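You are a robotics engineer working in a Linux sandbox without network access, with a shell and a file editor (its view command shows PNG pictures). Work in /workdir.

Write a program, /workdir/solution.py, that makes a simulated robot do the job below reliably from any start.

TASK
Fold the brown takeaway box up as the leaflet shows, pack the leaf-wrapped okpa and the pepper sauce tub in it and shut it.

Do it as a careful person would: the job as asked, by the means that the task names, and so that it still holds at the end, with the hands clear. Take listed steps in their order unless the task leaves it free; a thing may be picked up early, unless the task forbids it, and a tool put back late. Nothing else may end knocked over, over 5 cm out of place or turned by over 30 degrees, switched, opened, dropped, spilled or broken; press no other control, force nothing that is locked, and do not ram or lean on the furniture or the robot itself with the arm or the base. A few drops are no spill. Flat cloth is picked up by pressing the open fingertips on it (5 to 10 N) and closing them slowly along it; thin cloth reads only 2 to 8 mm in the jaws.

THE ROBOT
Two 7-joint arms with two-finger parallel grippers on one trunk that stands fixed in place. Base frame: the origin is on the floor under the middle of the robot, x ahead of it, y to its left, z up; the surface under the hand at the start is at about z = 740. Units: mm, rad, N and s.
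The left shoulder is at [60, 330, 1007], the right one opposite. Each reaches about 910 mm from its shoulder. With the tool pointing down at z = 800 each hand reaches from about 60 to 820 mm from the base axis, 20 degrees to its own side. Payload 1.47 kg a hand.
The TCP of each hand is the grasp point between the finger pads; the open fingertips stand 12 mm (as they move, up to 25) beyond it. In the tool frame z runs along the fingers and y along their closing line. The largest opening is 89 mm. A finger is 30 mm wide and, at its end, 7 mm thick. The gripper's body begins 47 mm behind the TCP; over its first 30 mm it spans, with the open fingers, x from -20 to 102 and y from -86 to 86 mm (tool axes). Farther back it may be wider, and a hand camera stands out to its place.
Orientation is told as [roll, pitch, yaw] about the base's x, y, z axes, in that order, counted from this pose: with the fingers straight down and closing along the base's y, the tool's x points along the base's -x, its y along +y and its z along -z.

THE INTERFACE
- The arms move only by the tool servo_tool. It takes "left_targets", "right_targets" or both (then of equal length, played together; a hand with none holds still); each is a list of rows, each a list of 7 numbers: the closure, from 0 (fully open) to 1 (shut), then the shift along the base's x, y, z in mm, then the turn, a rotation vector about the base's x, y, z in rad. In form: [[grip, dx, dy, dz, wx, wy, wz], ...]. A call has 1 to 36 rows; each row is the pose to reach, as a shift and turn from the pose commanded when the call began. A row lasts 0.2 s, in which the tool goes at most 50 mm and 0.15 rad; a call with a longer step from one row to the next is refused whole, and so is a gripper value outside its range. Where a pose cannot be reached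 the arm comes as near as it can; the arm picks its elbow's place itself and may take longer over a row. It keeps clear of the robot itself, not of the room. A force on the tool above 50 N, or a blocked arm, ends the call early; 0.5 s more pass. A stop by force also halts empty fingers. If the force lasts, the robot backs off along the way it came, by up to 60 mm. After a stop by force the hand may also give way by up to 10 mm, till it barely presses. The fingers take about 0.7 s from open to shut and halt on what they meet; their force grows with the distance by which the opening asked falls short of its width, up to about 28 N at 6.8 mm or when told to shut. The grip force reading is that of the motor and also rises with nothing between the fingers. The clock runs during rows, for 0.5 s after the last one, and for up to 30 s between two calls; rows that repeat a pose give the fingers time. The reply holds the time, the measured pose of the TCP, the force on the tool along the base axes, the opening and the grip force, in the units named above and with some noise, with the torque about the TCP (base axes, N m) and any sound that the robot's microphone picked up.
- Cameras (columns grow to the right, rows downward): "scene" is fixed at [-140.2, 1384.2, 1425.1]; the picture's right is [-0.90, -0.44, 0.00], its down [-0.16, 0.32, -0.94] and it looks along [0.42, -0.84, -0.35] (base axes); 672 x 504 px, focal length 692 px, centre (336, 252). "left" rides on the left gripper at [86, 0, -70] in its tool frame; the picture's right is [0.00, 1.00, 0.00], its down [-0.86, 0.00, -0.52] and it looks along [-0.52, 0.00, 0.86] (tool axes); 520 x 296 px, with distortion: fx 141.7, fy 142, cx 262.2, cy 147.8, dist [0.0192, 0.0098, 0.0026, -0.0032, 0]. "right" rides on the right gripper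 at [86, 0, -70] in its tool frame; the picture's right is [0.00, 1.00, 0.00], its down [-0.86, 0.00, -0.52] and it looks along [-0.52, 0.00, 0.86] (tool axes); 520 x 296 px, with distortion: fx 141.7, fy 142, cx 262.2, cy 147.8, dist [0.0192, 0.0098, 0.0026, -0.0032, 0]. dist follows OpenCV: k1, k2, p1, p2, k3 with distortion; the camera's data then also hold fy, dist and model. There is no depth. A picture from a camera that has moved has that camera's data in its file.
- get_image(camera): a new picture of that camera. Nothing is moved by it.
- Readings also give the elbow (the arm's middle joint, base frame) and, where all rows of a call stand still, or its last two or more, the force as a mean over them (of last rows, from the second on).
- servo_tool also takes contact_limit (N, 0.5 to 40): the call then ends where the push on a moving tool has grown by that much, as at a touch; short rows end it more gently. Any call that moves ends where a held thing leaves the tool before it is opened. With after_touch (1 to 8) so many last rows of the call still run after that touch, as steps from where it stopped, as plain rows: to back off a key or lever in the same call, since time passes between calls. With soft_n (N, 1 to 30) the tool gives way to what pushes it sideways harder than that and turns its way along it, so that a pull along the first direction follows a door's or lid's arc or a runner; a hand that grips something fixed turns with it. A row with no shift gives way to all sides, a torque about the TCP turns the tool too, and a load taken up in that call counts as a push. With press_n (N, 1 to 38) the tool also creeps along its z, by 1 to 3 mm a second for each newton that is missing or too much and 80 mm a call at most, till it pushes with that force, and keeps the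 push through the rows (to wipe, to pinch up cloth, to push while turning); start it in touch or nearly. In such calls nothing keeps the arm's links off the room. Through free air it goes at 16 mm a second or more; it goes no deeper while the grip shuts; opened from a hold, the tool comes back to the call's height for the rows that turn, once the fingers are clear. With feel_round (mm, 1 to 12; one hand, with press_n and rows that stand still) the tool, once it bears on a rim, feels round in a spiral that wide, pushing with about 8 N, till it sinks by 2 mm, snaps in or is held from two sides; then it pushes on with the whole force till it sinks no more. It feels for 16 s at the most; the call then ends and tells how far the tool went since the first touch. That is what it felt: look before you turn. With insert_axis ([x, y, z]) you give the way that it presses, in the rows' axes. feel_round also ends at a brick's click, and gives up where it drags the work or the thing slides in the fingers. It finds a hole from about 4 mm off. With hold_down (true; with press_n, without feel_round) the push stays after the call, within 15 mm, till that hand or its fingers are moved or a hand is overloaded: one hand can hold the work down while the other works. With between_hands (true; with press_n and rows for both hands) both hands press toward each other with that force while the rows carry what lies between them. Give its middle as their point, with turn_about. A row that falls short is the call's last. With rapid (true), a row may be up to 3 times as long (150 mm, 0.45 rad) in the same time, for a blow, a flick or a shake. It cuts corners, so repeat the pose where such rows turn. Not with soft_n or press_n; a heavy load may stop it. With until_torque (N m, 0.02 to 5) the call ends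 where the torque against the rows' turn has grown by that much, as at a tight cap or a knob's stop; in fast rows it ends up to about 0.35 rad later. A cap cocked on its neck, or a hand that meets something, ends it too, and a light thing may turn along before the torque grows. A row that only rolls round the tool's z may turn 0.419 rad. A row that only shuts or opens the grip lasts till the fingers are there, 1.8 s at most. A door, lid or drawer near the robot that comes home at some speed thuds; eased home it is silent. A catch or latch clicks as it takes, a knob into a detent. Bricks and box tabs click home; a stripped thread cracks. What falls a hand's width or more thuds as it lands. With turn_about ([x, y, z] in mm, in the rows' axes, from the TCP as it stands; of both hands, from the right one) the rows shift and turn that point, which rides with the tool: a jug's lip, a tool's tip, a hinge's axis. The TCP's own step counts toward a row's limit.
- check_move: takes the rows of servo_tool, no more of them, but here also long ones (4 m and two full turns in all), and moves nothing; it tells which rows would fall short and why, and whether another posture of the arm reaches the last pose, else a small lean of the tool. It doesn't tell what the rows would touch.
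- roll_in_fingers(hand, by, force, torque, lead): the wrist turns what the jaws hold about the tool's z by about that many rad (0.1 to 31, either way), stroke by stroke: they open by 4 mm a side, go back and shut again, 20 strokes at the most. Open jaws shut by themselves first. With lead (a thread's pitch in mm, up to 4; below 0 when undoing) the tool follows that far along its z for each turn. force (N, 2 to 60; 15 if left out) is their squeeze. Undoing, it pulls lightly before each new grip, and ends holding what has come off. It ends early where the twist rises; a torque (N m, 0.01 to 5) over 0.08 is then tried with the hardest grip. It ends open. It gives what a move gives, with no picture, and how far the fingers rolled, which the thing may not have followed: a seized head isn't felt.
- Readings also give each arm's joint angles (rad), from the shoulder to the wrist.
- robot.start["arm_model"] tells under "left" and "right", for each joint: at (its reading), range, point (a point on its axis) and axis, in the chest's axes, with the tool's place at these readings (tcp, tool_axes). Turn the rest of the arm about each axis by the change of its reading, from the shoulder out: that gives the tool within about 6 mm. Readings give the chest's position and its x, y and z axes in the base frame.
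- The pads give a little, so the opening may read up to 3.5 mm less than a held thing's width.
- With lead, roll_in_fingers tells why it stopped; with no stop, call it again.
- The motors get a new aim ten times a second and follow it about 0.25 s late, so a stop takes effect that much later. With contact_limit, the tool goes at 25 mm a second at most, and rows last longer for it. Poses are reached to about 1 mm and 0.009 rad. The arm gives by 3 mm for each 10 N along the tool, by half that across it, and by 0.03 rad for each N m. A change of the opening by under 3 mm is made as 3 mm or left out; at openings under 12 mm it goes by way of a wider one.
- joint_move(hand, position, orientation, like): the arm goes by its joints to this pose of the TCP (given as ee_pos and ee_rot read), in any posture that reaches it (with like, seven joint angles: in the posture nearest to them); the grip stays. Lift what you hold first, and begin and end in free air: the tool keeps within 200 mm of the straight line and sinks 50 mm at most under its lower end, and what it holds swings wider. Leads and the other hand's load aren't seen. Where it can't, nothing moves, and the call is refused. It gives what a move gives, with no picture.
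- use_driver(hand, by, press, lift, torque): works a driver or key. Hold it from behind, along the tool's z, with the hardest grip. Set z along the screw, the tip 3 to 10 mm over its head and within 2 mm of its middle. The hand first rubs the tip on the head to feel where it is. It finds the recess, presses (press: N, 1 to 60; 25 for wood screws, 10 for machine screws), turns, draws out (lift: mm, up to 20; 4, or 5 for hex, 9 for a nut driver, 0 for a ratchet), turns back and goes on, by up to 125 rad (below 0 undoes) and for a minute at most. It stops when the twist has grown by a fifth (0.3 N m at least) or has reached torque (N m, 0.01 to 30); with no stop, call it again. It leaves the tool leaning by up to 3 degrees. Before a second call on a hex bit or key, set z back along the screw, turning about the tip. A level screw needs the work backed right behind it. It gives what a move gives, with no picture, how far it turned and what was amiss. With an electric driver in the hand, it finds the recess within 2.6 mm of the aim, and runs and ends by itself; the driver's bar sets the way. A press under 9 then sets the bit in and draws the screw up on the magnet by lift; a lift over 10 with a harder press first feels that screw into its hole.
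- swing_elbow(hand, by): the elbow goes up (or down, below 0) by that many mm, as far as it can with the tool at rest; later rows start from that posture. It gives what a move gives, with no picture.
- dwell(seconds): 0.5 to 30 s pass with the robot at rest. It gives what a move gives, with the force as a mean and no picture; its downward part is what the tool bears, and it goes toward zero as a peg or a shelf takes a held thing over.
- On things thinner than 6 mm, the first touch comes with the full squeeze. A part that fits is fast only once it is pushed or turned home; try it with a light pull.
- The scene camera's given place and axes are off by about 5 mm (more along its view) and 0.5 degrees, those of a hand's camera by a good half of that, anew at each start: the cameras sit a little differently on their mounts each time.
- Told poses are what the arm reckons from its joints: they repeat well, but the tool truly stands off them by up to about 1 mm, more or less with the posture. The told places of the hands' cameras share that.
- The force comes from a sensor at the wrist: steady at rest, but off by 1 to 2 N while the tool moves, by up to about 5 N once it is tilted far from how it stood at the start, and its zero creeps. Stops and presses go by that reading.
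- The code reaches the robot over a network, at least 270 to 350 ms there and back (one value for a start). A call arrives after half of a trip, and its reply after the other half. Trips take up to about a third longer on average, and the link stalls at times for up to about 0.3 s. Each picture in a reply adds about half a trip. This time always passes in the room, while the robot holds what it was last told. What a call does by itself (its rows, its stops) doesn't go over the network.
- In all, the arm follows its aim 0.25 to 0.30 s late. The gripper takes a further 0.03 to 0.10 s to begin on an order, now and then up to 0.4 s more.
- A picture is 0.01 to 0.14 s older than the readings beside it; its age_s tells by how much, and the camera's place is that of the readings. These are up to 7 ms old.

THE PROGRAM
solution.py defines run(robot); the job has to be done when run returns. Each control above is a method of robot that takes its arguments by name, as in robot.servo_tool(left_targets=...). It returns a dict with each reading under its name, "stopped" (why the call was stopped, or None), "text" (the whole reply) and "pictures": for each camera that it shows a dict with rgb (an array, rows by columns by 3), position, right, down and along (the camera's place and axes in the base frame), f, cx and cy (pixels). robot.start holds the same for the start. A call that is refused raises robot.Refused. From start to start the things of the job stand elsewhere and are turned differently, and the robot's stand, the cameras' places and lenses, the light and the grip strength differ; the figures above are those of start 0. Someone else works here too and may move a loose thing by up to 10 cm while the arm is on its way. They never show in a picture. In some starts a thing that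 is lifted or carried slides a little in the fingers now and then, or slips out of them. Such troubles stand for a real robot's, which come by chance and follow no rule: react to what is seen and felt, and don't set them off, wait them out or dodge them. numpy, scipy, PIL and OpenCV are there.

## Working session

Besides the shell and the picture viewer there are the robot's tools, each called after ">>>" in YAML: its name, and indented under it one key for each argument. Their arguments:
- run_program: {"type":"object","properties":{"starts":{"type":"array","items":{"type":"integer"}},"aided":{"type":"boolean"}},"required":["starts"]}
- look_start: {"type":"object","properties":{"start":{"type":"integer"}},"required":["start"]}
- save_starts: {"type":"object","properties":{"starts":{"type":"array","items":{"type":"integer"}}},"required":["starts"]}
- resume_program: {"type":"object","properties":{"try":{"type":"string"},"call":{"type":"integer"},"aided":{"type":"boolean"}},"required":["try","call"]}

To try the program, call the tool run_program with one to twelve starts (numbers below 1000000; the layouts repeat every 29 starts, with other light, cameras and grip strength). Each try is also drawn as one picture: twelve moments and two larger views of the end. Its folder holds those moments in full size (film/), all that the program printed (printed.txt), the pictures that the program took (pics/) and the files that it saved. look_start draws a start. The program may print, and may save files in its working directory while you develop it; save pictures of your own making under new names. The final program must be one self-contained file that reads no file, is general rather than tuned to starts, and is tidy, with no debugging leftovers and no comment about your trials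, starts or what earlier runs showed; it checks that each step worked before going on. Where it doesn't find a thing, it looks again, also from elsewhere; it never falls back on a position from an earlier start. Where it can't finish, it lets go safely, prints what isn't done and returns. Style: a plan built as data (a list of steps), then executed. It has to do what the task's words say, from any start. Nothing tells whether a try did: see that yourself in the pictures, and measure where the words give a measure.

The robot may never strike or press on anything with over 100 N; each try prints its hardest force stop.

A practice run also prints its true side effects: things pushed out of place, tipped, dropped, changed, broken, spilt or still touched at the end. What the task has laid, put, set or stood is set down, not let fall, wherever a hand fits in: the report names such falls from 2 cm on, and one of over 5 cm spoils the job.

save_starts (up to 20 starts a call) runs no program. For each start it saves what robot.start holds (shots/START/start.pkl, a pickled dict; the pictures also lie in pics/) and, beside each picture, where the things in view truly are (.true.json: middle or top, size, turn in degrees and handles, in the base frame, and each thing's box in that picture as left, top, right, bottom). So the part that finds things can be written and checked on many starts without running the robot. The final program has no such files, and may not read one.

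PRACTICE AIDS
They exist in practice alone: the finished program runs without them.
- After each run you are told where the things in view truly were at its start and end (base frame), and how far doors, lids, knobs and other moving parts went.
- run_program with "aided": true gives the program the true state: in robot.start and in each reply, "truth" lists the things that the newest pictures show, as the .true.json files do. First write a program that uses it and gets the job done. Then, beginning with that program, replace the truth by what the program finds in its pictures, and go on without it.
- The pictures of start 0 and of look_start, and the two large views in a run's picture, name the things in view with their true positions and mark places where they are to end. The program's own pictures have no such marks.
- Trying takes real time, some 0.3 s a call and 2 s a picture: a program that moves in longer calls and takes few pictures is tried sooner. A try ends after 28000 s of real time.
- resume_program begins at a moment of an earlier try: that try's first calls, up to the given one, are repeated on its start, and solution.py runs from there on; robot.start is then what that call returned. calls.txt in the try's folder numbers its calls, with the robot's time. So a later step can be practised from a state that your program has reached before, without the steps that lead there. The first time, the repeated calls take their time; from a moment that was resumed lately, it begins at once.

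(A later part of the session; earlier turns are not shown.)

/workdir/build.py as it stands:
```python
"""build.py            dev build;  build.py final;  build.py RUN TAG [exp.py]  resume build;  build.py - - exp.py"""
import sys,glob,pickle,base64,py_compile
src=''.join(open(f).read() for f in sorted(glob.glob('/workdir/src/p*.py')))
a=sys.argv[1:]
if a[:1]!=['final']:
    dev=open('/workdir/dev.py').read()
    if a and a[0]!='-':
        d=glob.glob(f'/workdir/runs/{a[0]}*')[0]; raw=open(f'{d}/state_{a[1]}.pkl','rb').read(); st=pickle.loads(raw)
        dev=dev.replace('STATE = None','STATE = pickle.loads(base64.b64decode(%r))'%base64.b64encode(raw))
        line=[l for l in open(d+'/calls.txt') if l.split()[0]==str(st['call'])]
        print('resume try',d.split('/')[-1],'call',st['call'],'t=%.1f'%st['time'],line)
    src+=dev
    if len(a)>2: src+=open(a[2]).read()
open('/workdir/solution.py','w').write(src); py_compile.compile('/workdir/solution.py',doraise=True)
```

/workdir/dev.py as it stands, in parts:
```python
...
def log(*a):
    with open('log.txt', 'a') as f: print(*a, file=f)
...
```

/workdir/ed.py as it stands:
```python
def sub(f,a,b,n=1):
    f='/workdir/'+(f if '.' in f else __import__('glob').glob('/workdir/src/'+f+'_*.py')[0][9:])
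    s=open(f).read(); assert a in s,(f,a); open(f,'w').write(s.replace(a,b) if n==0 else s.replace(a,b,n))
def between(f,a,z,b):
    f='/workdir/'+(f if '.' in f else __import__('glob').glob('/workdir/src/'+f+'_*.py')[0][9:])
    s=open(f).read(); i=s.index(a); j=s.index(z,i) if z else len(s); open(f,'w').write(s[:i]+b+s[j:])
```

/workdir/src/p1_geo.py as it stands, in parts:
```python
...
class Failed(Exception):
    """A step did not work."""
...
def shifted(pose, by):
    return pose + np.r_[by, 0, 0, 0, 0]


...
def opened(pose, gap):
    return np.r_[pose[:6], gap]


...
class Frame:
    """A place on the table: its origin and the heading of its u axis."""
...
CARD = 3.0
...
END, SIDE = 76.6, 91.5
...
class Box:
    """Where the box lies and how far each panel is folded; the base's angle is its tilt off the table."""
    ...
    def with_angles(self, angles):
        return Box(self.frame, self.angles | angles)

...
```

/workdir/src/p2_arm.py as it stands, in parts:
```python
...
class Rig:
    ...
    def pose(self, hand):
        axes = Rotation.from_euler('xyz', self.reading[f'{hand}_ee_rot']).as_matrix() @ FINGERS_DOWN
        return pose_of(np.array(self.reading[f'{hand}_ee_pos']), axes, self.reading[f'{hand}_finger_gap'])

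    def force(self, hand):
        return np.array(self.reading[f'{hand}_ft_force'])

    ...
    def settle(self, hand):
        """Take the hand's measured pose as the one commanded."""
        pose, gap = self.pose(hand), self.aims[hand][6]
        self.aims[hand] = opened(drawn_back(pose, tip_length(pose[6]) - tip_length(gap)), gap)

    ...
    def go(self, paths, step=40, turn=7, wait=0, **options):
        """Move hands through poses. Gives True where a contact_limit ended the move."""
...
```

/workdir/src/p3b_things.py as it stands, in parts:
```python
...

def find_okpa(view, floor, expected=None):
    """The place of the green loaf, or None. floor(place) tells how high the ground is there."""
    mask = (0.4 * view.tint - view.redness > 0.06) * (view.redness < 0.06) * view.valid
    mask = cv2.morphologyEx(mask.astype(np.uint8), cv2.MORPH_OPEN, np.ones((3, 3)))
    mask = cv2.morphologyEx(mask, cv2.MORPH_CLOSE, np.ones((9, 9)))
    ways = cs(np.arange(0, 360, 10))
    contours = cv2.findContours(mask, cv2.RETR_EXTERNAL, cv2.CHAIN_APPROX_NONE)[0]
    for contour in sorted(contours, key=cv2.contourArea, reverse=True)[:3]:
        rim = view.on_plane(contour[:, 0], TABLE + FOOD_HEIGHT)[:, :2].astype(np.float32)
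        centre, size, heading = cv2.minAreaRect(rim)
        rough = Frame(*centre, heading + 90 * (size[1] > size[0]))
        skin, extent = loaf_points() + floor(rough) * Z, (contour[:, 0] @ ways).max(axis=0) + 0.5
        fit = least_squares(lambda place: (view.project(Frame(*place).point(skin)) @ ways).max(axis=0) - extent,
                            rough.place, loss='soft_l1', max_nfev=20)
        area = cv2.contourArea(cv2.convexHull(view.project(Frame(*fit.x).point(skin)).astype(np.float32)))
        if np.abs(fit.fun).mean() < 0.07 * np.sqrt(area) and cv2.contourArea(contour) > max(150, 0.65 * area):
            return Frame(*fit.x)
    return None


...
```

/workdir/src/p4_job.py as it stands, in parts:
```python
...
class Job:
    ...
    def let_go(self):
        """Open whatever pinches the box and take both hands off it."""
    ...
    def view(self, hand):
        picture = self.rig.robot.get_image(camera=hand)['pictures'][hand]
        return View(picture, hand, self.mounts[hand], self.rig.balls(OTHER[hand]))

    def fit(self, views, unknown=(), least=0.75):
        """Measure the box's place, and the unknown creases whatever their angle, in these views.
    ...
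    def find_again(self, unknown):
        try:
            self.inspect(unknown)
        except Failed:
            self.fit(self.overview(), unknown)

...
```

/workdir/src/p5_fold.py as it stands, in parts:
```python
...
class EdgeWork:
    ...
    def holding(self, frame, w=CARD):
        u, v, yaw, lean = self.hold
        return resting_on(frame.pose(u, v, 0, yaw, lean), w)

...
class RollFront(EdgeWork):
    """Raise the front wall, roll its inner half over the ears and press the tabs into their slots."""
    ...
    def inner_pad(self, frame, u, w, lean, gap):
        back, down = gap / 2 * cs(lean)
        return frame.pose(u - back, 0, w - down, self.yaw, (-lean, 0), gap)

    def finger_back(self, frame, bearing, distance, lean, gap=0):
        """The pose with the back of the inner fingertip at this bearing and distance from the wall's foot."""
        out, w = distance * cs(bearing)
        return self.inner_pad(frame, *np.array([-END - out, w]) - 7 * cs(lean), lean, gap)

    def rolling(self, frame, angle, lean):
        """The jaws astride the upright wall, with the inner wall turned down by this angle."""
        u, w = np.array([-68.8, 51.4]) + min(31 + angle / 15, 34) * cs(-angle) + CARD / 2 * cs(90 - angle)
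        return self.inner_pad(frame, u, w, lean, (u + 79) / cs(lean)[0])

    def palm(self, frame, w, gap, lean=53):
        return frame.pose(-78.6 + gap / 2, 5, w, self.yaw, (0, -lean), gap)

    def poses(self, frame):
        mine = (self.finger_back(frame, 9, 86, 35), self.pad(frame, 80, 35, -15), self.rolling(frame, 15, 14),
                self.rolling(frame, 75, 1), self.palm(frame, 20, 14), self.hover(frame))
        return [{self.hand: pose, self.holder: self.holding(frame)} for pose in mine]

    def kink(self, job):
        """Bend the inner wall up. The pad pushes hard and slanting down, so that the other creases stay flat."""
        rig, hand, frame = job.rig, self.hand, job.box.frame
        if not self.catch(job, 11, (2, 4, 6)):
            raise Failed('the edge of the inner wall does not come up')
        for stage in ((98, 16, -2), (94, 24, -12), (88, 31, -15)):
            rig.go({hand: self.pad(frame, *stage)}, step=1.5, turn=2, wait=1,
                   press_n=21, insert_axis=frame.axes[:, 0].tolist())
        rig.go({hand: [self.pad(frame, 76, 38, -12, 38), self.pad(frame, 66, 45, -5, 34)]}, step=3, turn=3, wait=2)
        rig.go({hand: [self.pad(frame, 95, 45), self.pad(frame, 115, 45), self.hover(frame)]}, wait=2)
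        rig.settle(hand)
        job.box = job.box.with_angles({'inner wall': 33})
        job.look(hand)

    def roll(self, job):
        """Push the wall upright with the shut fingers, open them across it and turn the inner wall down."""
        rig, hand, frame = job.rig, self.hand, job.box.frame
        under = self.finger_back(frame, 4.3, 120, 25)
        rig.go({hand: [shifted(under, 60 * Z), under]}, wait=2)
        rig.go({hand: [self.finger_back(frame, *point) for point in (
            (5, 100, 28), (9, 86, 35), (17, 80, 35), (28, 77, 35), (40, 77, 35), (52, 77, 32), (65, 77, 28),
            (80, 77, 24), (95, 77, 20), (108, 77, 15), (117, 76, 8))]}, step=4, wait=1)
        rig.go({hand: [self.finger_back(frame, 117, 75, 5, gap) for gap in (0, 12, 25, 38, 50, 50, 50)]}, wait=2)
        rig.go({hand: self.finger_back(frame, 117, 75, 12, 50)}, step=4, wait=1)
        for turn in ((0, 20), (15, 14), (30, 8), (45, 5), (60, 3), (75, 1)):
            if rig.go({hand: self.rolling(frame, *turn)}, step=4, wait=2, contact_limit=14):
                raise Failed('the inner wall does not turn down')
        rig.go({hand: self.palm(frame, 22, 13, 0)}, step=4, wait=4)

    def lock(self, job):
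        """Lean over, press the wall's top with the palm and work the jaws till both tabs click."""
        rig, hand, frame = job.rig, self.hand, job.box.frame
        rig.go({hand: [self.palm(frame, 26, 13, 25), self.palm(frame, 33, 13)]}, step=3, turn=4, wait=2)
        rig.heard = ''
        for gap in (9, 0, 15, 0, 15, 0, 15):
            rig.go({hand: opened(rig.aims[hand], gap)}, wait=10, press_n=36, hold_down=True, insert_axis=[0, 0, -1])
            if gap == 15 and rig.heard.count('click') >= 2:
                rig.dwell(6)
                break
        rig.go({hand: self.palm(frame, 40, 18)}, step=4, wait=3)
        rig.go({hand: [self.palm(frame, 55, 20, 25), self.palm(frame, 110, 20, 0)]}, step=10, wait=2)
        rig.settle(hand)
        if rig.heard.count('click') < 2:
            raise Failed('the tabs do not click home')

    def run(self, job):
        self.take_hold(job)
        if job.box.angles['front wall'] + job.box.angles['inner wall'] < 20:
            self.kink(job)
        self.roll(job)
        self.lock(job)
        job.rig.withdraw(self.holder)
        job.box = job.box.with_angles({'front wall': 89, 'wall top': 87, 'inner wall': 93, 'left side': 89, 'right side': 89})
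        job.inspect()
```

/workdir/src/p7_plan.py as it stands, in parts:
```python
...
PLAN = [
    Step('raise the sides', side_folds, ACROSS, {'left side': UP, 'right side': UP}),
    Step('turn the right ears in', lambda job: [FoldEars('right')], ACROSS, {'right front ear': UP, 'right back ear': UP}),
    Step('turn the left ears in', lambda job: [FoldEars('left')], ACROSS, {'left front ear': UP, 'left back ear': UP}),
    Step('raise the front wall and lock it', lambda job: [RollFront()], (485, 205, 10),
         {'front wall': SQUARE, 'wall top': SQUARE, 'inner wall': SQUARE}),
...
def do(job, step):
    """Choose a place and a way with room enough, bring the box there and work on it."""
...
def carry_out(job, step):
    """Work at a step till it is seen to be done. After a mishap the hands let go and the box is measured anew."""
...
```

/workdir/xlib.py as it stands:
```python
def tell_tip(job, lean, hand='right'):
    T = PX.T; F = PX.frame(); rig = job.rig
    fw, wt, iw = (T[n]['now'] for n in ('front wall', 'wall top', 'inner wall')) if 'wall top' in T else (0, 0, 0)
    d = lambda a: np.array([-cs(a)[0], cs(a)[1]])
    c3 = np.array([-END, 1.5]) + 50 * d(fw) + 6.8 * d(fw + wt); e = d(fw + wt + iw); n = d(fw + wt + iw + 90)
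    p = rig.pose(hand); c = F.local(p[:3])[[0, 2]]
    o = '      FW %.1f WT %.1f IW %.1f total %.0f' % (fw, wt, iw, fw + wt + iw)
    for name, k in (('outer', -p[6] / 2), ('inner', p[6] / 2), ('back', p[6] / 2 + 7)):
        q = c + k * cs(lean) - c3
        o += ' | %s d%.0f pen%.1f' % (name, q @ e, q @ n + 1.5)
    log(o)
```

```bash
cd /workdir && cat src/p3_vis.py; grep -n -B6 -A8 "FAILED" runs/068_start17/log.txt | cut -c1-170
```

```text
# ---------------------------------------------------------------- seeing
CARD_TINT = 0.22                        # how much browner than the table the card looks
CELL, MAP_CORNER, MAP_SHAPE = 4.0, np.array([100.0, -560.0]), (230, 350)


def sample(image, pixels):
    pixels = np.asarray(pixels, np.float32)
    return cv2.remap(image, pixels[..., 0], pixels[..., 1], cv2.INTER_LINEAR, borderValue=0)


class View:
    """One picture of a hand's camera. mount is the camera's true shift and turn on its hand."""

    def __init__(self, picture, hand, mount, arm_balls):
        self.hand, self.mount = hand, mount
        self.told_place = np.asarray(picture['position'], float)
        self.told_axes = np.array([picture[key] for key in ('right', 'down', 'along')], float)
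        self.focal = np.array([picture['f'], picture.get('fy', picture['f'])])
        self.centre = np.array([picture['cx'], picture['cy']]) - 0.5
        self.dist = np.asarray(picture.get('dist', np.zeros(5)), float)
        rgb = cv2.GaussianBlur(picture['rgb'].astype(np.float32), (0, 0), 0.6) + 1
        self.light = rgb.mean(axis=2)
        self.valid = self.unblocked(arm_balls).astype(np.float32)
        grey = (self.valid > 0) & (np.abs(rgb[..., 0] - rgb[..., 2]) < 0.2 * self.light)
        if grey.any():
            rgb /= np.median(rgb[grey] / self.light[grey, None], axis=0)
        red, green, blue = np.moveaxis(rgb, 2, 0)
        self.brown = red - blue
        self.tint = (red - blue) / (red + blue)
        self.redness = (red - green) / (red + green)
        self.card = (self.tint > CARD_TINT / 2) & (self.redness > 0.02)

    def unblocked(self, balls):
        """The pixels that show neither the camera's own hand nor the other arm."""
        rows, columns = self.light.shape
        blocked = self.light < 0.3 * np.median(self.light[:rows // 2])
        blocked = cv2.morphologyEx(blocked.astype(np.uint8), cv2.MORPH_OPEN, np.ones((3, 3)))
        blocked[int(0.78 * rows):] = 1
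        rays = self.rays(np.mgrid[:rows:4, :columns:4][::-1].reshape(2, -1).T + 1.5)
        offsets = balls[:, :3] - self.camera()[0]
        along = rays @ offsets.T
        hit = ((along > 0) & ((offsets ** 2).sum(axis=1) - along ** 2 < (balls[:, 3] + 6) ** 2)).any(axis=1)
        blocked |= cv2.resize(hit.reshape(-1, len(range(0, columns, 4))).astype(np.uint8), (columns, rows))
        return cv2.dilate(blocked, np.ones((7, 7))) == 0

    def without(self, points):
        """The same view with the region of these points blocked."""
        view = copy(self)
        view.valid = cv2.fillPoly(self.valid.copy(), [cv2.convexHull(self.project(points).astype(np.int32))], 0)
        return view

    def camera(self, mount=None):
        mount = self.mount if mount is None else mount
        return self.told_place + mount[:3] @ self.told_axes, rot(mount[3:], 1) @ self.told_axes

    def project(self, points, mount=None):
        place, axes = self.camera(mount)
        local = (points - place) @ axes.T
        depth = np.maximum(local[..., 2], np.hypot(local[..., 0], local[..., 1]) / 2.4 + 1e-6)
        x, y = local[..., 0] / depth, local[..., 1] / depth
        k1, k2, p1, p2, k3 = self.dist
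        r = x * x + y * y
        gain = 1 + r * (k1 + r * (k2 + r * k3))
        bent = [x * gain + 2 * p1 * x * y + p2 * (r + 2 * x * x), y * gain + p1 * (r + 2 * y * y) + 2 * p2 * x * y]
        return np.stack(bent, axis=-1) * self.focal + self.centre

    def rays(self, pixels):
        flat = cv2.undistortPoints(((pixels - self.centre) / self.focal)[:, None], np.eye(3), self.dist)[:, 0]
        rays = np.c_[flat, np.ones(len(flat))] @ self.camera()[1]
        return rays / np.linalg.norm(rays, axis=1, keepdims=True)

    def on_plane(self, pixels, z):
        place, rays = self.camera()[0], self.rays(np.asarray(pixels, float))
        return place + rays * ((z - place[2]) / np.minimum(rays[:, 2:], -0.05))

    def from_above(self, image, z=TABLE):
        """The image's unblocked part laid on the map of the table."""
        cells = np.moveaxis(np.indices(MAP_SHAPE), 0, -1) * CELL + MAP_CORNER
        pixels = self.project(np.dstack([cells, np.full(MAP_SHAPE, z)]))
        return sample(image.astype(np.float32) * self.valid, pixels)

    def silhouette(self, box):
        mask = np.zeros(self.light.shape, np.uint8)
        for w in (0, CARD):
            pixels = np.round(self.project(box.placed(EDGE_POINT + w * Z)) * 8).astype(np.int32)
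            for number in range(len(PANELS)):
                cv2.fillPoly(mask, [pixels[EDGE_PANEL == number]], 1, shift=3)
        return mask.astype(np.float32)

    def agreement(self, box):
        """Card-coloured less other pixels inside the box's silhouette."""
        return float((self.silhouette(box) * self.valid * (2 * self.card - 1)).sum())

    def outline(self, box, reach):
        """Seek the card's edge within reach pixels of the box's silhouette.

        Gives the points of the blank that were found, their panels, their pixels, the outward
        normals there, and how many points were in view.
        """
        low, high = (self.project(box.placed(EDGE_POINT + w * Z)) for w in (0, CARD))
        way = self.project(box.placed(EDGE_POINT + EDGE_WAY)) - low
        normal = way[:, ::-1] * [1, -1] / np.maximum(np.linalg.norm(way, axis=1, keepdims=True), 1e-6)
        points = np.r_[EDGE_POINT, EDGE_POINT]
        panels, normal = np.r_[EDGE_PANEL, EDGE_PANEL], np.r_[normal, -normal]
        low, high = np.r_[low, low], np.r_[high, high]
        upper = ((high - low) * normal).sum(axis=1) > 0
        points, pixels = points + np.outer(upper, CARD * Z), np.where(upper[:, None], high, low)

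        def across(image, steps):
            return sample(image, pixels[:, None] + np.asarray(steps)[:, None] * normal[:, None])

        mask = across(self.silhouette(box), [-5, -3, -1, 2, 3, 5])
        clear = across(self.valid, [-4, -2, 0, 2, 4]).min(axis=1) > 0.99
        in_view = clear & (mask[:, :3].min(axis=1) > 0.9) & (mask[:, 3:].max(axis=1) < 0.1)
        steps = np.arange(-reach - 4, reach + 4.1, 0.5)
        brown, tint, valid = (np.lib.stride_tricks.sliding_window_view(across(image, steps), 17, axis=1)
                              for image in (self.brown, self.tint, self.valid))
        inside, outside = tint[..., :4].mean(axis=2), tint[..., -4:].mean(axis=2)
        good = (inside > 0.6 * CARD_TINT) & (np.abs(outside) < 0.4 * CARD_TINT) & (valid.min(axis=2) > 0.99)
        drop = (brown[..., 4:8].sum(axis=2) - brown[..., 9:13].sum(axis=2)) * good
        best, rows = drop.argmax(axis=1), np.arange(len(pixels))
        profile = brown[rows, best]
        floor, ceiling = profile[:, -4:].mean(axis=1), profile[:, :4].mean(axis=1)
        share = np.clip((profile[:, 4:13] - floor[:, None]) / np.maximum(ceiling - floor, 1)[:, None], 0, 1)
        offset = steps[best + 8] + (share.sum(axis=1) - 4.5) / 2
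        keep = in_view & (drop[rows, best] > 0)
        return points[keep], panels[keep], (pixels + offset[:, None] * normal)[keep], normal[keep], in_view.sum()


def best_place(evidence, points, weights, headings, near=None):
    """The frame in which the weighted points collect most evidence on the map, and their score."""
    best = (-np.inf, None)
    half = int(np.linalg.norm(points, axis=1).max() / CELL) + 2
    for heading in headings:
        kernel = np.zeros((2 * half + 1, 2 * half + 1), np.float32)
        cells = np.round(points @ rot(Z, heading)[:2, :2].T / CELL).astype(int) + half
        np.add.at(kernel, tuple(cells.T), weights)
        field = evidence(heading) if callable(evidence) else evidence
        score = cv2.filter2D(field, -1, kernel, borderType=cv2.BORDER_CONSTANT)
        if near is not None:
            score[np.hypot(*(np.indices(MAP_SHAPE) * CELL + (MAP_CORNER - near[:2])[:, None, None])) > 150] = -np.inf
        if score.max() > best[0]:
            cell = np.unravel_index(score.argmax(), MAP_SHAPE)
            best = (score.max(), Frame(*(MAP_CORNER + CELL * np.array(cell)), heading))
    return best[1], best[0]


def patch_with_ring(mask, ring):
    """Map cells of a shape (weight 1) and of a ring round it (weight -1)."""
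    around = cv2.dilate(mask, cv2.getStructuringElement(cv2.MORPH_ELLIPSE, (2 * ring + 1, 2 * ring + 1)))
    cells = np.argwhere(around)
    return cells, np.where(mask[tuple(cells.T)] > 0, 1.0, -1.0)


def search_box(views, box, anywhere=False):
    """Rough place of the box, folded as it is known to be."""
    shape = np.zeros((250, 250), np.uint8)
    points, eye = box.placed(), views[0].camera()[0]
    points = eye + (points - eye) * (eye[2] - TABLE) / np.maximum(eye[2] - points[:, 2:], 60)
    cells = np.round(box.frame.local(points)[:, 1::-1] / CELL + 125).astype(np.int32)
    for number in range(len(PANELS)):
        cv2.fillPoly(shape, [cells[EDGE_PANEL == number]], 1)
    cells, weights = patch_with_ring(shape, 7)
    evidence = sum(view.from_above(np.where(view.card, 1 * (view.tint < 1.4 * CARD_TINT), -1)) for view in views)
    headings = range(-180, 180, 3) if anywhere else box.frame.heading + np.arange(-39, 40, 3)
    frame, _ = best_place(evidence, (cells - 125) * CELL, weights, headings, None if anywhere else box.frame.origin)
    return Box(frame, box.angles)


def guess_angles(views, box, names):
    """The box with these creases at the angles that suit the views best; what they don't show stays as it is."""
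    def agreement(trial):
        change = sum(abs(trial.angles[name] - box.angles[name]) for name in names)
        return sum(view.agreement(trial) for view in views) - 1.5 * change

    guesses = [box] + [box.with_angles(dict.fromkeys(names, angle)) for angle in (0, 45) if len(names) > 1]
    for number, guess in enumerate(guesses):
        for name in [*names, *list(names)[:-1]]:
            guess = max((guess.with_angles({name: angle}) for angle in range(0, 125, 5)), key=agreement)
        guesses[number] = guess
    return max(guesses, key=agreement)


def fit_box(views, box, slack=None, calibrate=False):
    """Fit the box's outline to the views.

    slack tells by how many degrees creases may differ from what box says. With calibrate the
    cameras' mounts are fitted too. Gives the box, the share of its outline that fits, and how
    uncertain its place remains.
    """
    slack = slack or {}
    mounts = {view.hand: view.mount for view in views} if calibrate else {}
    spread = np.r_[100, 100, 30, list(slack.values()), np.tile([3, 3, 3, 0.3, 0.3, 0.3], len(mounts))]
    start = np.r_[box.frame.place, [box.angles[name] for name in slack], *mounts.values()]
    prior = np.r_[start[:3 + len(slack)], np.zeros(6 * len(mounts))]

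    def unpack(p):
        fitted = Box(Frame(*p[:3]), box.angles | dict(zip(slack, p[3:])))
        return fitted, dict(zip(mounts, p[3 + len(slack):].reshape(-1, 6)))

    def misses(p):
        fitted, trial = unpack(p)
        return [((view.project(fitted.placed(points, panels), trial.get(view.hand)) - pixels) * normals).sum(axis=1)
                for view, (points, panels, pixels, normals, _) in zip(views, found)]

    p = start
    for reach in (12, 7, 4, 2.5, 2.5):
        found = [view.outline(unpack(p)[0], reach) for view in views]
        fit = least_squares(lambda p: np.r_[*misses(p), (p - prior) / spread], p, loss='cauchy',
                            f_scale=reach / 4, x_scale='jac', max_nfev=6)
        p = fit.x
        for hand, mount in unpack(p)[1].items():
            mounts[hand][:] = mount
    share = (np.abs(np.concatenate(misses(p))) < 1.3).sum() / max(sum(seen[4] for seen in found), 40)
    variance = np.diag(np.linalg.inv(fit.jac.T @ fit.jac + np.diag(spread ** -2.0)))
    return unpack(p)[0], share, np.sqrt(variance[:2].sum())


115-117 J l:-15,-0,157.2 g24 j[-1.6  0.6  2.   2.4 -0.6  1.1  0.7]
116-118 s l:-17,0,169.9 g89
117-   fit l err -1.2,-0.4,0.6 share 1.0 doubt 0.5  RFE 90/90 RBE 93/91
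118-== step 2 turn the left ears in call 119 t=282 {'LBE': -10, 'LFE': -10, 'LS': 86, 'RBE': 91, 'RFE': 90, 'RS': 86}
119-   chose [452. 220.   1.] FoldEars{'hand': 'left'} room 15 0.0s
120-   REFUSED joint_move it found no way there; nothing moved
121:   FAILED joint_move was refused: it found no way there; nothing moved
122-120 J l:-84,162,147.8 g89 j[-0.5 -0.2  0.7  2.4 -0.4  1.3  0.4]
123-121 J l:-131,148,272.0 g89 j[ 0.4 -0.8 -0.5  2.5 -0.2  1.4  0.1]
124-122 J l:-131,148,116.5 g89 j[ 0.5 -0.7 -0.8  2.8 -0.4  1.   0.1]
125-123 s l:-131,146,105.1 g0
126-124 J r:-0,-96,127.0 g0 j[ 0.4  0.6  0.6  1.6 -0.3  1.1  1. ]
127-125 s r:-0,-97,127.5 g44
128-   fit r err -1.1,0.4,0.1 share 0.97 doubt 0.4 
129-127 s r:-1,-92,17.5 g44
--
386-   food sauce tub [ 400.5 -304.5    0. ] ([402.0, -306.0, 764.0], 64.0, 0)
387-369 J r:-410,-7,132.2 g88 j[ 0.1 -0.3 -0.   2.6  0.   0.8 -1.4]
388-370 s r:-410,-7,125.0 g66
389-   food sauce tub [ 399.9 -304.2    0. ] ([402.0, -306.0, 764.0], 64.0, 0)
390-372 s r:-410,-7,62.3 g66 TUB=-391,72,24,y-18,t0
391-   food sauce tub [ 322.8 -276.6    0. ] ([323.0, -278.0, 764.0], 66.0, 0)
392:   FAILED the sauce tub has moved
393-374 s r:-409,-7,129.9 g66
394-375 J l:-17,1,157.6 g0 j[-1.   0.4  1.7  2.2 -0.5  1.1  2.4]
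395-376 s l:-16,1,170.0 g89
396-   fit l err -1.3,0.6,0.7 share 0.97 doubt 0.8 
397-== step 10 pack the sauce tub call 377 t=920 {'BW': 38, 'FW': 89, 'IW': 93, 'LBE': 88, 'LFE': 90, 'LLW': 95, 'LS': 89, 'LF': 73, 'RBE': 89, 'RFE': 90, 'RLW': 96, 'RS'
398-   chose [435. 103.  85.] Pack{'hand': 'right', 'yaw': 180} room 15 0.0s
399-378 J l:369,-5,292.1 g89 j[-2.   0.5  1.9  1.9 -0.5  1.4  0.1]
400-379 s l:369,-6,279.7 g0
```

```bash
cd /workdir && python3 - <<'EOF'
import sys; sys.path.insert(0,'/workdir')
from ed import *
between('p5', "    def finger_back(self", "    def rolling(self", '''    def finger_back(self, frame, wall, fold, off=0, lean=None, gap=0):
        """The pose with the inner fingertip's back on the inner wall, or off it, with the walls at these angles."""
        out, w = 56.8 * cs(wall) + 34 * cs(wall + fold) + (CARD / 2 + off) * cs(wall + fold - 90)
        lean = np.interp(wall + fold, [90, 145, 165], [35, 20, 6]) if lean is None else lean
        return self.inner_pad(frame, *np.array([-END - out, CARD / 2 + w]) - 7 * cs(lean), lean, gap)

    def underneath(self, frame, out, w=9, lean=25):
        return self.inner_pad(frame, *np.array([-END - out, w]) - 7 * cs(lean), lean, 0)

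''')
between('p5', "    def roll(self, job)", "        for turn in ((0, 20)", '''    def raise_wall(self, job):
        """Push the inner wall with the shut fingers till it lies nearly level, and open them across the front wall."""
        rig, frame, angles = job.rig, job.box.frame, job.box.angles
        wall, fold = angles['front wall'], angles['wall top'] + angles['inner wall']
        if wall < 25:
            path = [self.underneath(frame, 120, 70), self.underneath(frame, 120), self.underneath(frame, 100, 9, 28),
                    self.underneath(frame, 85, 13, 35)]
            wall, fold = -5, 66
        else:
            path = [shifted(self.finger_back(frame, wall, fold, 25), rise * Z) for rise in (30, 0)]
        last_fold = max(75, fold + 8)
        last_wall = max(165 - last_fold, wall)
        rig.go({self.hand: path[:2]}, wait=2)
        rig.go({self.hand: path[2:] + [self.finger_back(frame, *stage) for stage in np.linspace(
            (wall, fold), (last_wall, last_fold), 10)]}, step=4, wait=1)
        rig.go({self.hand: [self.finger_back(frame, last_wall, last_fold, 0, 5, gap) for gap in range(0, 51, 10)]}, wait=4)
        rig.go({self.hand: self.finger_back(frame, last_wall, last_fold, 0, 14, 50)}, step=4, wait=1)

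    def roll(self, job):
        """With the outer pad behind the front wall, turn the inner wall down."""
        rig, hand, frame = job.rig, self.hand, job.box.frame
''')
sub('p5', "mine = (self.finger_back(frame, 9, 86, 35), self.pad", "mine = (self.underneath(frame, 85, 13, 35), self.pad")
sub('p5', "        self.roll(job)\n", "        self.raise_wall(job)\n        self.roll(job)\n")
sub('p3b', "def find_okpa(view, floor, expected=None):", "def find_okpa(view, floor, _expected=None):")
EOF
python3 - <<'EOF'
import numpy as np
cs=lambda d: np.array([np.cos(np.radians(d)),np.sin(np.radians(d))])
for wall,fold in np.linspace((-5,66),(90,75),10):
    out,w=56.8*cs(wall)+34*cs(wall+fold)+1.5*cs(wall+fold-90)+[0,1.5]
    print(round(wall),round(fold),'bearing %.0f r %.1f lean %.0f'%(np.degrees(np.arctan2(w,out)),np.hypot(out,w),np.interp(wall+fold,[90,145,165],[35,20,6])))
EOF
cat xlib.py > x4.py && cat >> x4.py <<'EOF'
def experiment(job):
    rig = job.rig; way = RollFront(); hand = 'right'
    PX.n = 188
    job.box = Box(Frame(490, 205, 10), job.box.angles | {'inner wall': 33})
    rig.aims = {'left': opened(rig.pose('left'), 0), 'right': opened(rig.pose('right'), 44)}
    rig.holding.add('left')
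    job.fit([job.view(hand)], least=0.5)
    frame = job.box.frame
    way.raise_wall(job); tell_tip(job, 14)
    way.roll(job)
    rig.go({hand: [way.palm(frame, 26, 13, 25), way.palm(frame, 33, 13)]}, step=3, turn=4, wait=2)
    rig.go({hand: opened(rig.aims[hand], 13)}, wait=10, press_n=25, hold_down=True, insert_axis=[0, 0, -1])
    rig.go({hand: way.palm(frame, 40, 18)}, step=4, wait=3)
    rig.go({hand: [way.palm(frame, 55, 20, 25), way.palm(frame, 110, 20, 0)]}, step=10, wait=2)
    rig.settle(hand)
    job.let_go(); job.find_again(PLAN[3].angles)
    log(carry_out(job, PLAN[3]))
EOF
python3 build.py 064_start16 3 x4.py
```

```text
-5 66 bearing 19 r 78.6 lean 35
6 67 bearing 30 r 78.5 lean 35
16 68 bearing 41 r 78.4 lean 35
27 69 bearing 51 r 78.2 lean 33
37 70 bearing 62 r 77.9 lean 30
48 71 bearing 73 r 77.6 lean 27
58 72 bearing 83 r 77.3 lean 24
69 73 bearing 94 r 76.8 lean 21
79 74 bearing 105 r 76.4 lean 14
90 75 bearing 115 r 75.8 lean 6
resume try 064_start16 call 159 t=391.5 ['159 391.8 s get_image\n']
```

>>> resume_program:
  try: "064_start16"
  call: 188
  aided: true

```text
start 16: the program ran to its end; ended at 1019 s after 236 calls; force stops 1, the hardest at 50 N; side effects: none; picture: runs/069_start16/film.png
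truly, at the start (base frame, mm): brown takeaway box middle [406.0, 77.0, 741.0], turned -5.0 degrees; leaf-wrapped okpa middle [502.0, -212.0, 765.0], turned -78.0 degrees; brown takeaway box inside top [406.0, 79.0, 743.0], turned -5.0 degrees; pepper sauce tub middle [416.0, -226.0, 764.0], turned -81.0 degrees; brown takeaway box back wall middle [415.0, 178.0, 741.0], turned to -0.0 degrees (shut 90.0, open 0.0); brown takeaway box right back ear middle [531.0, 167.0, 741.0], turned to 0.0 degrees (shut 90.0, open 0.0); brown takeaway box right side middle [522.0, 67.0, 741.0], turned to 0.0 degrees (shut 90.0, open 0.0); brown takeaway box lid middle [424.0, 274.0, 741.0], turned to 0.0 degrees (shut 90.0, open 0.0); brown takeaway box right lid wing middle [530.0, 268.0, 741.0], turned to 0.0 degrees (shut 90.0, open 0.0); brown takeaway box left back ear middle [299.0, 188.0, 741.0], turned to 0.0 degrees (shut 90.0, open 0.0); brown takeaway box left side middle [290.0, 87.0, 741.0], turned to 0.0 degrees (shut 90.0, open 0.0); brown takeaway box front wall middle [397.0, -24.0, 741.0], turned to -0.0 degrees (shut 90.0, open 0.0); brown takeaway box left lid wing middle [318.0, 287.0, 741.0], turned to 0.0 degrees (shut 90.0, open 0.0); brown takeaway box right front ear middle [513.0, -35.0, 741.0], turned to -0.0 degrees (shut 90.0, open 0.0); brown takeaway box lid flap middle [432.0, 366.0, 741.0], turned to 0.0 degrees (shut 90.0, open 0.0); brown takeaway box wall top middle [394.0, -53.0, 741.0], turned to -0.0 degrees (shut 90.0, open 0.0)
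truly, at the end (base frame, mm): brown takeaway box middle [501.0, 203.0, 741.0], turned -79.0 degrees; leaf-wrapped okpa middle [502.0, -212.0, 765.0], turned -78.0 degrees; brown takeaway box inside top [503.0, 203.0, 743.0], turned -79.0 degrees; pepper sauce tub middle [416.0, -226.0, 764.0], turned -81.0 degrees; brown takeaway box left front ear middle [417.0, 251.0, 768.0], turned to 89.1 degrees (shut 90.0, open 0.0); brown takeaway box right front ear middle [433.0, 121.0, 769.0], turned to 70.1 degrees (shut 90.0, open 0.0); brown takeaway box left side middle [483.0, 294.0, 767.0], turned to 86.1 degrees (shut 90.0, open 0.0); brown takeaway box right side middle [520.0, 110.0, 767.0], turned to 83.9 degrees (shut 90.0, open 0.0); brown takeaway box inner wall middle [372.0, 176.0, 780.0], turned to 64.4 degrees (shut 90.0, open 0.0); brown takeaway box right back ear middle [587.0, 152.0, 769.0], turned to 88.4 degrees (shut 90.0, open 0.0); brown takeaway box left back ear middle [561.0, 281.0, 768.0], turned to 87.6 degrees (shut 90.0, open 0.0); brown takeaway box front wall middle [402.0, 183.0, 747.0], turned to 12.3 degrees (shut 90.0, open 0.0); brown takeaway box wall top middle [375.0, 177.0, 754.0], turned to 11.7 degrees (shut 90.0, open 0.0); brown takeaway box back wall middle [601.0, 223.0, 742.0], turned to 0.0 degrees (shut 90.0, open 0.0); brown takeaway box lid middle [696.0, 242.0, 742.0], turned to -0.0 degrees (shut 90.0, open 0.0); brown takeaway box right lid wing middle [720.0, 138.0, 742.0], turned to 0.1 degrees (shut 90.0, open 0.0)
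truly, parts that move: brown takeaway box back wall turns from 90 (shut) to 0 (open) degrees: -0 at the start, -0 to 0.4 on the way, 0 at the end; brown takeaway box right back ear turns from 90 (shut) to 0 (open) degrees: 0 at the start, 0 to 88.7 on the way, 88.4 at the end; brown takeaway box right side turns from 90 (shut) to 0 (open) degrees: 0 at the start, 0 to 92.1 on the way, 83.9 at the end; brown takeaway box lid turns from 90 (shut) to 0 (open) degrees: 0 at the start, -0.4 to 0 on the way, -0 at the end; brown takeaway box right lid wing turns from 90 (shut) to 0 (open) degrees: 0 at the start, 0 to 0.1 on the way, 0.1 at the end; brown takeaway box left back ear turns from 90 (shut) to 0 (open) degrees: 0 at the start, 0 to 88 on the way, 87.6 at the end; brown takeaway box left side turns from 90 (shut) to 0 (open) degrees: 0 at the start, 0 to 87.7 on the way, 86.1 at the end; brown takeaway box front wall turns from 90 (shut) to 0 (open) degrees: -0 at the start, -0.2 to 90.5 on the way, 12.3 at the end
While trying to raise the front wall and lock it: the tabs do not click home
While trying to raise the front wall and lock it: the tabs do not click home
While trying to raise the front wall and lock it: the tabs do not click home
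While trying to raise the front wall and lock it: the tabs do not click home
While trying to raise the front wall and lock it: stopped in row 4 (right hand): the force on the tool passed its limit at 50 N (the readings are from after the stop); the commanded pose is now the measured one
While trying to raise the front wall and lock it: the tabs do not click home
t=1018 {'FW': 12, 'IW': 64, 'LBE': 88, 'LFE': 89, 'LS': 86, 'RBE': 88, 'RFE': 70, 'RS': 84, 'WT': 12}
```

```bash
cd /workdir; sed -E "s/ j\[[^]]*\]//" runs/069_start16/log.txt | cut -c1-140 | head -90
```

```text
   fit r err 0.0,-1.0,-0.2 share 0.94 doubt 0.7 
190 s r:-203,-1,5.7 g0 IW=35 LBE=88 LFE=90 LS=86 RBE=89 RFE=87 RS=84 box=493,205,10,t0 OK=-63,-412,25,y-88,t1 TUB=-150,-411,24,y-91,t0
191 s r:-103,0,72.2 g0 F-2,-1,1 FW=49 IW=61 WT=9
192 s r:-51,-0,68.9 g0 F-0,-1,3 FW=88 IW=64 RFE=89
193 s r:-75,1,68.4 g50 F0,0,3
194 s r:-74,0,62.6 g50 F0,0,3 IW=66
      FW 87.2 WT 9.4 IW 66.3 total 163 | outer d-20 pen-2.9 | inner d30 pen-0.2 | back d37 pen0.2
195 s r:-58,0,47.8 g46 F-1,-0,4 FW=90 IW=82 RFE=91 WT=13
196 s r:-58,0,41.9 g43 F-0,-1,4 IW=96
197 s r:-58,-0,34.8 g40 F0,-0,3 ARMS12 IW=110 WT=10
198 s r:-59,-1,29.1 g38 F1,-1,4 IW=119
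199 s r:-62,-1,27.6 g32 F-0,-2,8 IW=122 WT=15
200 s r:-65,-1,24.4 g24 F-0,-2,8 IW=125 RS=86 WT=24
201 s r:-69,-0,22.8 g18 F1,-7,4 WT=37
202 s r:-70,1,31.5 g15 F1,-5,-0 IW=122 WT=46
203 P r:-70,3,26.5 g15 F-4,-10,25 IW=120 LS=88 RS=88 WT=50
204 s r:-70,4,27.9 g18 F-1,-4,4 IW=116
205 s r:-69,5,96.1 g21 FW=52 IW=72 LS=86 RFE=87 RS=84 WT=27
206 s r:-69,4,141.1 g21
207 s l:43,1,113.0 g0 ARMS12 box=490,206,10,t0
208 J r:-105,-364,289.6 g21
209 s r:-105,-363,289.5 g0
210 J l:-12,-2,157.4 g0
211 s l:-12,-3,170.3 g89
   fit l err 0.5,-1.1,-0.1 share 0.86 doubt 0.7  FW 80/52 WT 31/27 IW 6/72
== step 3 raise the front wall and lock it call 212 t=506 {'FW': 52, 'IW': 72, 'LBE': 88, 'LFE': 89, 'LS': 86, 'RBE': 89, 'RFE': 87, 'RS': 8
   chose [485. 205.  10.] RollFront{'hand': 'right', 'yaw': -90} room 15 0.0s
213 J r:-166,-1,101.3 g0
214 s r:-164,-1,102.1 g44
215 J l:40,-1,121.8 g89
216 s l:35,-1,110.5 g0
   fit rl err 0.9,-1.2,0.0 share 0.67 doubt 0.5 
   fit rl err -14.1,-1.7,-0.2 share 0.44 doubt 0.8 
   fit rl err -12.6,-0.9,0.0 share 0.36 doubt 2.3 
219 s l:36,-2,5.5 g0
220 P l:37,-1,2.7 g0 F-8,7,29
221 P l:36,-1,2.8 g0 F-3,3,30
   fit r err -14.2,2.5,0.1 share 0.82 doubt 0.6 
223 s r:-49,2,87.4 g0
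224 s r:-43,2,51.6 g0
225 s r:-67,2,49.0 g50 FW=27 IW=60 WT=21
226 s r:-66,2,43.8 g50 FW=24
227 s r:-72,2,44.8 g44 FW=20
228 s r:-72,2,38.9 g44 IW=63
229 s r:-73,2,32.8 g41
230 s r:-75,2,26.7 g36
231 s r:-78,1,21.0 g28 FW=18
232 s r:-82,2,17.7 g20
233 s r:-85,7,21.3 g13 FW=22 IW=60
234 s r:-86,7,32.8 g13 FW=7 IW=68
235 P r:-81,9,19.8 g8 F1,-3,36 FW=0 IW=104 RFE=89 RS=88 WT=2
236 P r:-81,8,19.7 g0 F0,-4,35 RFE=85 WT=0
237 P r:-80,10,19.4 g15 F3,-1,37 RFE=88
238 P r:-81,10,19.2 g0 F2,-2,36 RFE=86 RS=90
239 P r:-81,12,18.6 g16 F3,2,35 IW=94 RS=92
240 P r:-81,11,19.2 g0 F2,0,35 IW=104
241 P r:-80,12,18.5 g15 F3,3,36 IW=95
242 s r:-89,7,23.3 g18 F-0,6,10 IW=70 RFE=76 RS=85 WT=7
243 s r:-88,2,86.5 g21 FW=12 IW=68 RS=83
   FAILED the tabs do not click home
244 s r:-88,2,131.2 g21
245 s l:49,1,114.3 g0
246 J r:-105,-363,289.1 g21
247 s r:-106,-364,290.0 g0
248 J l:-29,2,157.2 g0
249 s l:-29,1,170.5 g89
   fit l err -15.0,-0.7,-0.3 share 0.83 doubt 1.0  FW 11/12 WT 48/8 IW 47/68
== step 3 raise the front wall and lock it call 250 t=595 {'FW': 12, 'IW': 68, 'LBE': 88, 'LFE': 89, 'LS': 86, 'RBE': 89, 'RFE': 76, 'RS': 8
   chose [476. 203.  10.] RollFront{'hand': 'right', 'yaw': -90} room 15 0.0s
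251 J r:-181,0,101.3 g0
252 s r:-181,-1,102.3 g44
253 J l:25,-1,121.8 g89
254 s l:20,-1,110.7 g0
   fit rl err 0.7,-0.3,-0.4 share 0.88 doubt 0.4 
257 s l:35,0,6.1 g0
258 P l:35,1,2.6 g0 F-9,8,29 box=492,205,10,t0
259 P l:36,1,2.6 g0 F-4,3,30
   fit r err -0.3,0.1,-0.5 share 0.82 doubt 0.7 
261 s r:-203,1,6.1 g0
262 s r:-103,1,72.0 g0 FW=30 IW=76 WT=15
263 s r:-50,1,67.3 g0 FW=23 IW=72
264 s r:-76,1,65.2 g50 FW=20
265 s r:-76,1,61.2 g50 FW=18 IW=70
266 s r:-60,1,45.1 g44
267 s r:-60,1,40.0 g44
268 s r:-60,1,33.9 g40
269 s r:-62,0,26.7 g36
270 s r:-66,1,21.5 g29
271 s r:-69,1,18.8 g20
272 s r:-73,6,22.2 g13
```

```bash
cd /workdir && python3 - <<'EOF'
import sys; sys.path.insert(0,'/workdir')
from ed import *
sub('p5', '''        rig.go({self.hand: self.finger_back(frame, last_wall, last_fold, 0, 14, 50)}, step=4, wait=1)
''', '''        rig.go({self.hand: self.finger_back(frame, last_wall, last_fold, 0, 14, 50)}, step=4, wait=1)
        self.sprung_back(job, 5, 40)
''')
sub('p5', '''    def kink(self, job):
''', '''    def sprung_back(self, job, top, inner):
        """Note how the walls will stand if they are let go, since their outline hardly shows it."""
        least = {'front wall': 52, 'wall top': top, 'inner wall': inner}
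        job.box = job.box.with_angles({name: max(job.box.angles[name], angle) for name, angle in least.items()})

    def kink(self, job):
''')
between('p5', "    def roll(self, job)", "    def lock(self", '''    def roll(self, job, unloaded):
        """With the outer pad behind the front wall, turn the inner wall down."""
        rig, hand, frame = job.rig, self.hand, job.box.frame
        push = 0
        for turn in ((0, 20), (15, 14), (30, 8), (45, 5), (60, 3), (75, 1)):
            if rig.go({hand: self.rolling(frame, *turn)}, step=4, wait=2, contact_limit=14):
                raise Failed('the inner wall does not turn down')
            push = max(push, (rig.force(hand) - unloaded)[2])
        if push < 2:
            raise Failed('the finger is not on the inner wall')
        self.sprung_back(job, 27, 72)
        rig.go({hand: self.palm(frame, 22, 13, 0)}, step=4, wait=4)

''')
sub('p5', '''        self.raise_wall(job)
        self.roll(job)
''', '''        unloaded = job.rig.force(self.hand)
        self.raise_wall(job)
        self.roll(job, unloaded)
''')
sub('x4.py', "    way.raise_wall(job); tell_tip(job, 14)\n    way.roll(job)\n", "    un = rig.force(hand); way.raise_wall(job); tell_tip(job, 14)\n    way.roll(job, un)\n")
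sub('x4.py', "    log(carry_out(job, PLAN[3]))\n", "    do(job, PLAN[3])\n")
EOF
python3 build.py 064_start16 3 x4.py
```

```text
resume try 064_start16 call 159 t=391.5 ['159 391.8 s get_image\n']
```

>>> resume_program:
  try: "064_start16"
  call: 188
  aided: true

```text
start 16: the program ran to its end; ended at 591 s after 58 calls; force stops 0; side effects: none; picture: runs/070_start16/film.png
truly, at the start (base frame, mm): brown takeaway box middle [406.0, 77.0, 741.0], turned -5.0 degrees; leaf-wrapped okpa middle [502.0, -212.0, 765.0], turned -78.0 degrees; brown takeaway box inside top [406.0, 79.0, 743.0], turned -5.0 degrees; pepper sauce tub middle [416.0, -226.0, 764.0], turned -81.0 degrees; brown takeaway box back wall middle [415.0, 178.0, 741.0], turned to -0.0 degrees (shut 90.0, open 0.0); brown takeaway box right back ear middle [531.0, 167.0, 741.0], turned to 0.0 degrees (shut 90.0, open 0.0); brown takeaway box right side middle [522.0, 67.0, 741.0], turned to 0.0 degrees (shut 90.0, open 0.0); brown takeaway box lid middle [424.0, 274.0, 741.0], turned to 0.0 degrees (shut 90.0, open 0.0); brown takeaway box right lid wing middle [530.0, 268.0, 741.0], turned to 0.0 degrees (shut 90.0, open 0.0); brown takeaway box left back ear middle [299.0, 188.0, 741.0], turned to 0.0 degrees (shut 90.0, open 0.0); brown takeaway box left side middle [290.0, 87.0, 741.0], turned to 0.0 degrees (shut 90.0, open 0.0); brown takeaway box front wall middle [397.0, -24.0, 741.0], turned to -0.0 degrees (shut 90.0, open 0.0); brown takeaway box left lid wing middle [318.0, 287.0, 741.0], turned to 0.0 degrees (shut 90.0, open 0.0); brown takeaway box right front ear middle [513.0, -35.0, 741.0], turned to -0.0 degrees (shut 90.0, open 0.0);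 brown takeaway box lid flap middle [432.0, 366.0, 741.0], turned to 0.0 degrees (shut 90.0, open 0.0); brown takeaway box wall top middle [394.0, -53.0, 741.0], turned to -0.0 degrees (shut 90.0, open 0.0)
truly, at the end (base frame, mm): brown takeaway box middle [492.0, 206.0, 741.0], turned -81.0 degrees; leaf-wrapped okpa middle [502.0, -212.0, 765.0], turned -78.0 degrees; brown takeaway box inside top [494.0, 206.0, 743.0], turned -81.0 degrees; pepper sauce tub middle [416.0, -226.0, 764.0], turned -81.0 degrees; brown takeaway box wall top middle [420.0, 194.0, 792.0], turned to 87.5 degrees (shut 90.0, open 0.0); brown takeaway box inner wall middle [424.0, 195.0, 767.0], turned to 91.7 degrees (shut 90.0, open 0.0); brown takeaway box front wall middle [417.0, 193.0, 767.0], turned to 89.4 degrees (shut 90.0, open 0.0); brown takeaway box right side middle [507.0, 115.0, 767.0], turned to 89.2 degrees (shut 90.0, open 0.0); brown takeaway box left side middle [478.0, 297.0, 767.0], turned to 89.2 degrees (shut 90.0, open 0.0); brown takeaway box right back ear middle [576.0, 155.0, 767.0], turned to 88.6 degrees (shut 90.0, open 0.0); brown takeaway box left back ear middle [555.0, 281.0, 767.0], turned to 87.9 degrees (shut 90.0, open 0.0); brown takeaway box back wall middle [593.0, 222.0, 742.0], turned to 0.1 degrees (shut 90.0, open 0.0); brown takeaway box lid middle [688.0, 238.0, 742.0], turned to -0.1 degrees (shut 90.0, open 0.0); brown takeaway box right lid wing middle [708.0, 133.0, 742.0], turned to 0.1 degrees (shut 90.0, open 0.0); brown takeaway box left lid wing middle [674.0, 343.0, 742.0], turned to 0.2 degrees (shut 90.0, open 0.0); serving board middle [461.0, -219.0, 744.0], turned -81.0 degrees
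truly, parts that move: brown takeaway box back wall turns from 90 (shut) to 0 (open) degrees: -0 at the start, -0 to 0.4 on the way, 0.1 at the end; brown takeaway box right back ear turns from 90 (shut) to 0 (open) degrees: 0 at the start, 0 to 88.7 on the way, 88.6 at the end; brown takeaway box right side turns from 90 (shut) to 0 (open) degrees: 0 at the start, 0 to 89.2 on the way, 89.2 at the end; brown takeaway box lid turns from 90 (shut) to 0 (open) degrees: 0 at the start, -0.4 to 0 on the way, -0.1 at the end; brown takeaway box right lid wing turns from 90 (shut) to 0 (open) degrees: 0 at the start, 0 to 0.1 on the way, 0.1 at the end; brown takeaway box left back ear turns from 90 (shut) to 0 (open) degrees: 0 at the start, 0 to 88 on the way, 87.9 at the end; brown takeaway box left side turns from 90 (shut) to 0 (open) degrees: 0 at the start, 0 to 89.2 on the way, 89.2 at the end; brown takeaway box front wall turns from 90 (shut) to 0 (open) degrees: -0 at the start, -0 to 90.5 on the way, 89.4 at the end
t=591 {'FW': 89, 'IW': 92, 'LBE': 88, 'LFE': 90, 'LS': 89, 'RBE': 89, 'RFE': 90, 'RS': 89, 'WT': 88}
```

```bash
cd /workdir && sed -E "s/ j\[[^]]*\]//" runs/070_start16/log.txt | cut -c1-130 | sed -n 16,80p
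```

```text
203 P r:-70,5,27.1 g15 F-3,-8,25 IW=120 LS=88 RS=88 WT=50
204 s r:-70,5,28.3 g18 F0,1,4 IW=118
205 s r:-67,3,93.1 g21 FW=52 IW=72 LS=86 RFE=87 RS=84 WT=26
206 s r:-68,3,138.0 g21
207 s l:43,1,112.9 g0 ARMS9 box=490,206,10,t0
208 J r:-104,-363,288.7 g21
209 s r:-105,-364,290.8 g0
210 J l:-13,-2,157.9 g0
211 s l:-12,-3,169.2 g89
   fit l err 0.6,-1.0,-0.2 share 0.99 doubt 0.6  FW 49/52 WT 32/26 IW 67/72
== step 3 raise the front wall and lock it call 212 t=508 {'FW': 52, 'IW': 72, 'LBE': 88, 'LFE': 89, 'LS': 86, 'RBE': 89, 'RFE': 8
   chose [485. 205.  10.] RollFront{'hand': 'right', 'yaw': -90} room 15 0.0s
213 J r:-166,-1,100.8 g0
214 s r:-166,-1,102.0 g44
215 J l:40,-1,122.0 g89
216 s l:36,-1,111.1 g0
   fit rl err 0.9,-0.3,-0.2 share 0.93 doubt 0.4 
219 s l:36,0,5.2 g0
220 P l:37,0,2.7 g0 F-9,7,30
221 P l:36,1,2.8 g0 F-4,3,30 box=492,205,10,t0
   fit r err -0.3,-0.5,-0.4 share 0.8 doubt 1.2 
223 s r:-102,1,84.8 g0
224 s r:-81,0,59.4 g0 FW=55 IW=80 WT=28
225 s r:-106,0,57.5 g50 FW=49 IW=83
226 s r:-105,1,52.6 g50
227 s r:-60,-0,45.4 g44 F-2,1,1 FW=86 IW=76 RFE=89
228 s r:-59,0,39.8 g42 IW=83 WT=30
229 s r:-60,0,33.8 g40 IW=91 WT=33
230 s r:-61,-0,27.0 g36 FW=88 IW=101 WT=35
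231 s r:-64,0,24.3 g29 F1,-1,4 IW=108 WT=37
232 s r:-68,0,21.6 g22 F2,-1,3 IW=114 RS=86 WT=43
233 s r:-71,1,20.0 g14 F0,-6,1 FW=90 IW=122 WT=48
234 s r:-71,4,34.2 g14 F2,-2,-1 LS=88 RS=88
235 P r:-72,6,24.6 g12 F-7,-11,37 IW=107 WT=70
236 P r:-73,6,24.0 g10 F-8,-11,36 IW=109
237 P r:-70,6,21.9 g15 F-5,-8,36 IW=94 WT=87 heard: click, click
238 D l:37,1,2.8 g0 F-1,3,30 r:-70,6,21.8 g15 F-4,-7,36 IW=92
239 s r:-74,8,25.6 g18 F2,7,9
240 s r:-72,2,86.3 g21
241 s l:47,3,114.7 g0
242 J r:-100,-365,289.6 g21
243 s r:-101,-364,290.0 g0
244 J l:-16,-1,157.0 g0
245 s l:-15,-2,170.8 g89
   fit l err 1.3,-0.7,0.3 share 0.99 doubt 0.7 
== end call 246 t=591 {'FW': 89, 'IW': 92, 'LBE': 88, 'LFE': 90, 'LS': 89, 'RBE': 89, 'RFE': 90, 'RS': 89, 'WT': 88}
```

```bash
cd /workdir && python3 - <<'EOF'
import sys; sys.path.insert(0,'/workdir')
from ed import *
sub('p5', "        rig.heard = ''\n", "")
sub('p5', "        unloaded = job.rig.force(self.hand)\n        self.raise_wall(job)", "        unloaded, job.rig.heard = job.rig.force(self.hand), ''\n        self.raise_wall(job)")
EOF
python3 build.py
```

```text
(no output)
```

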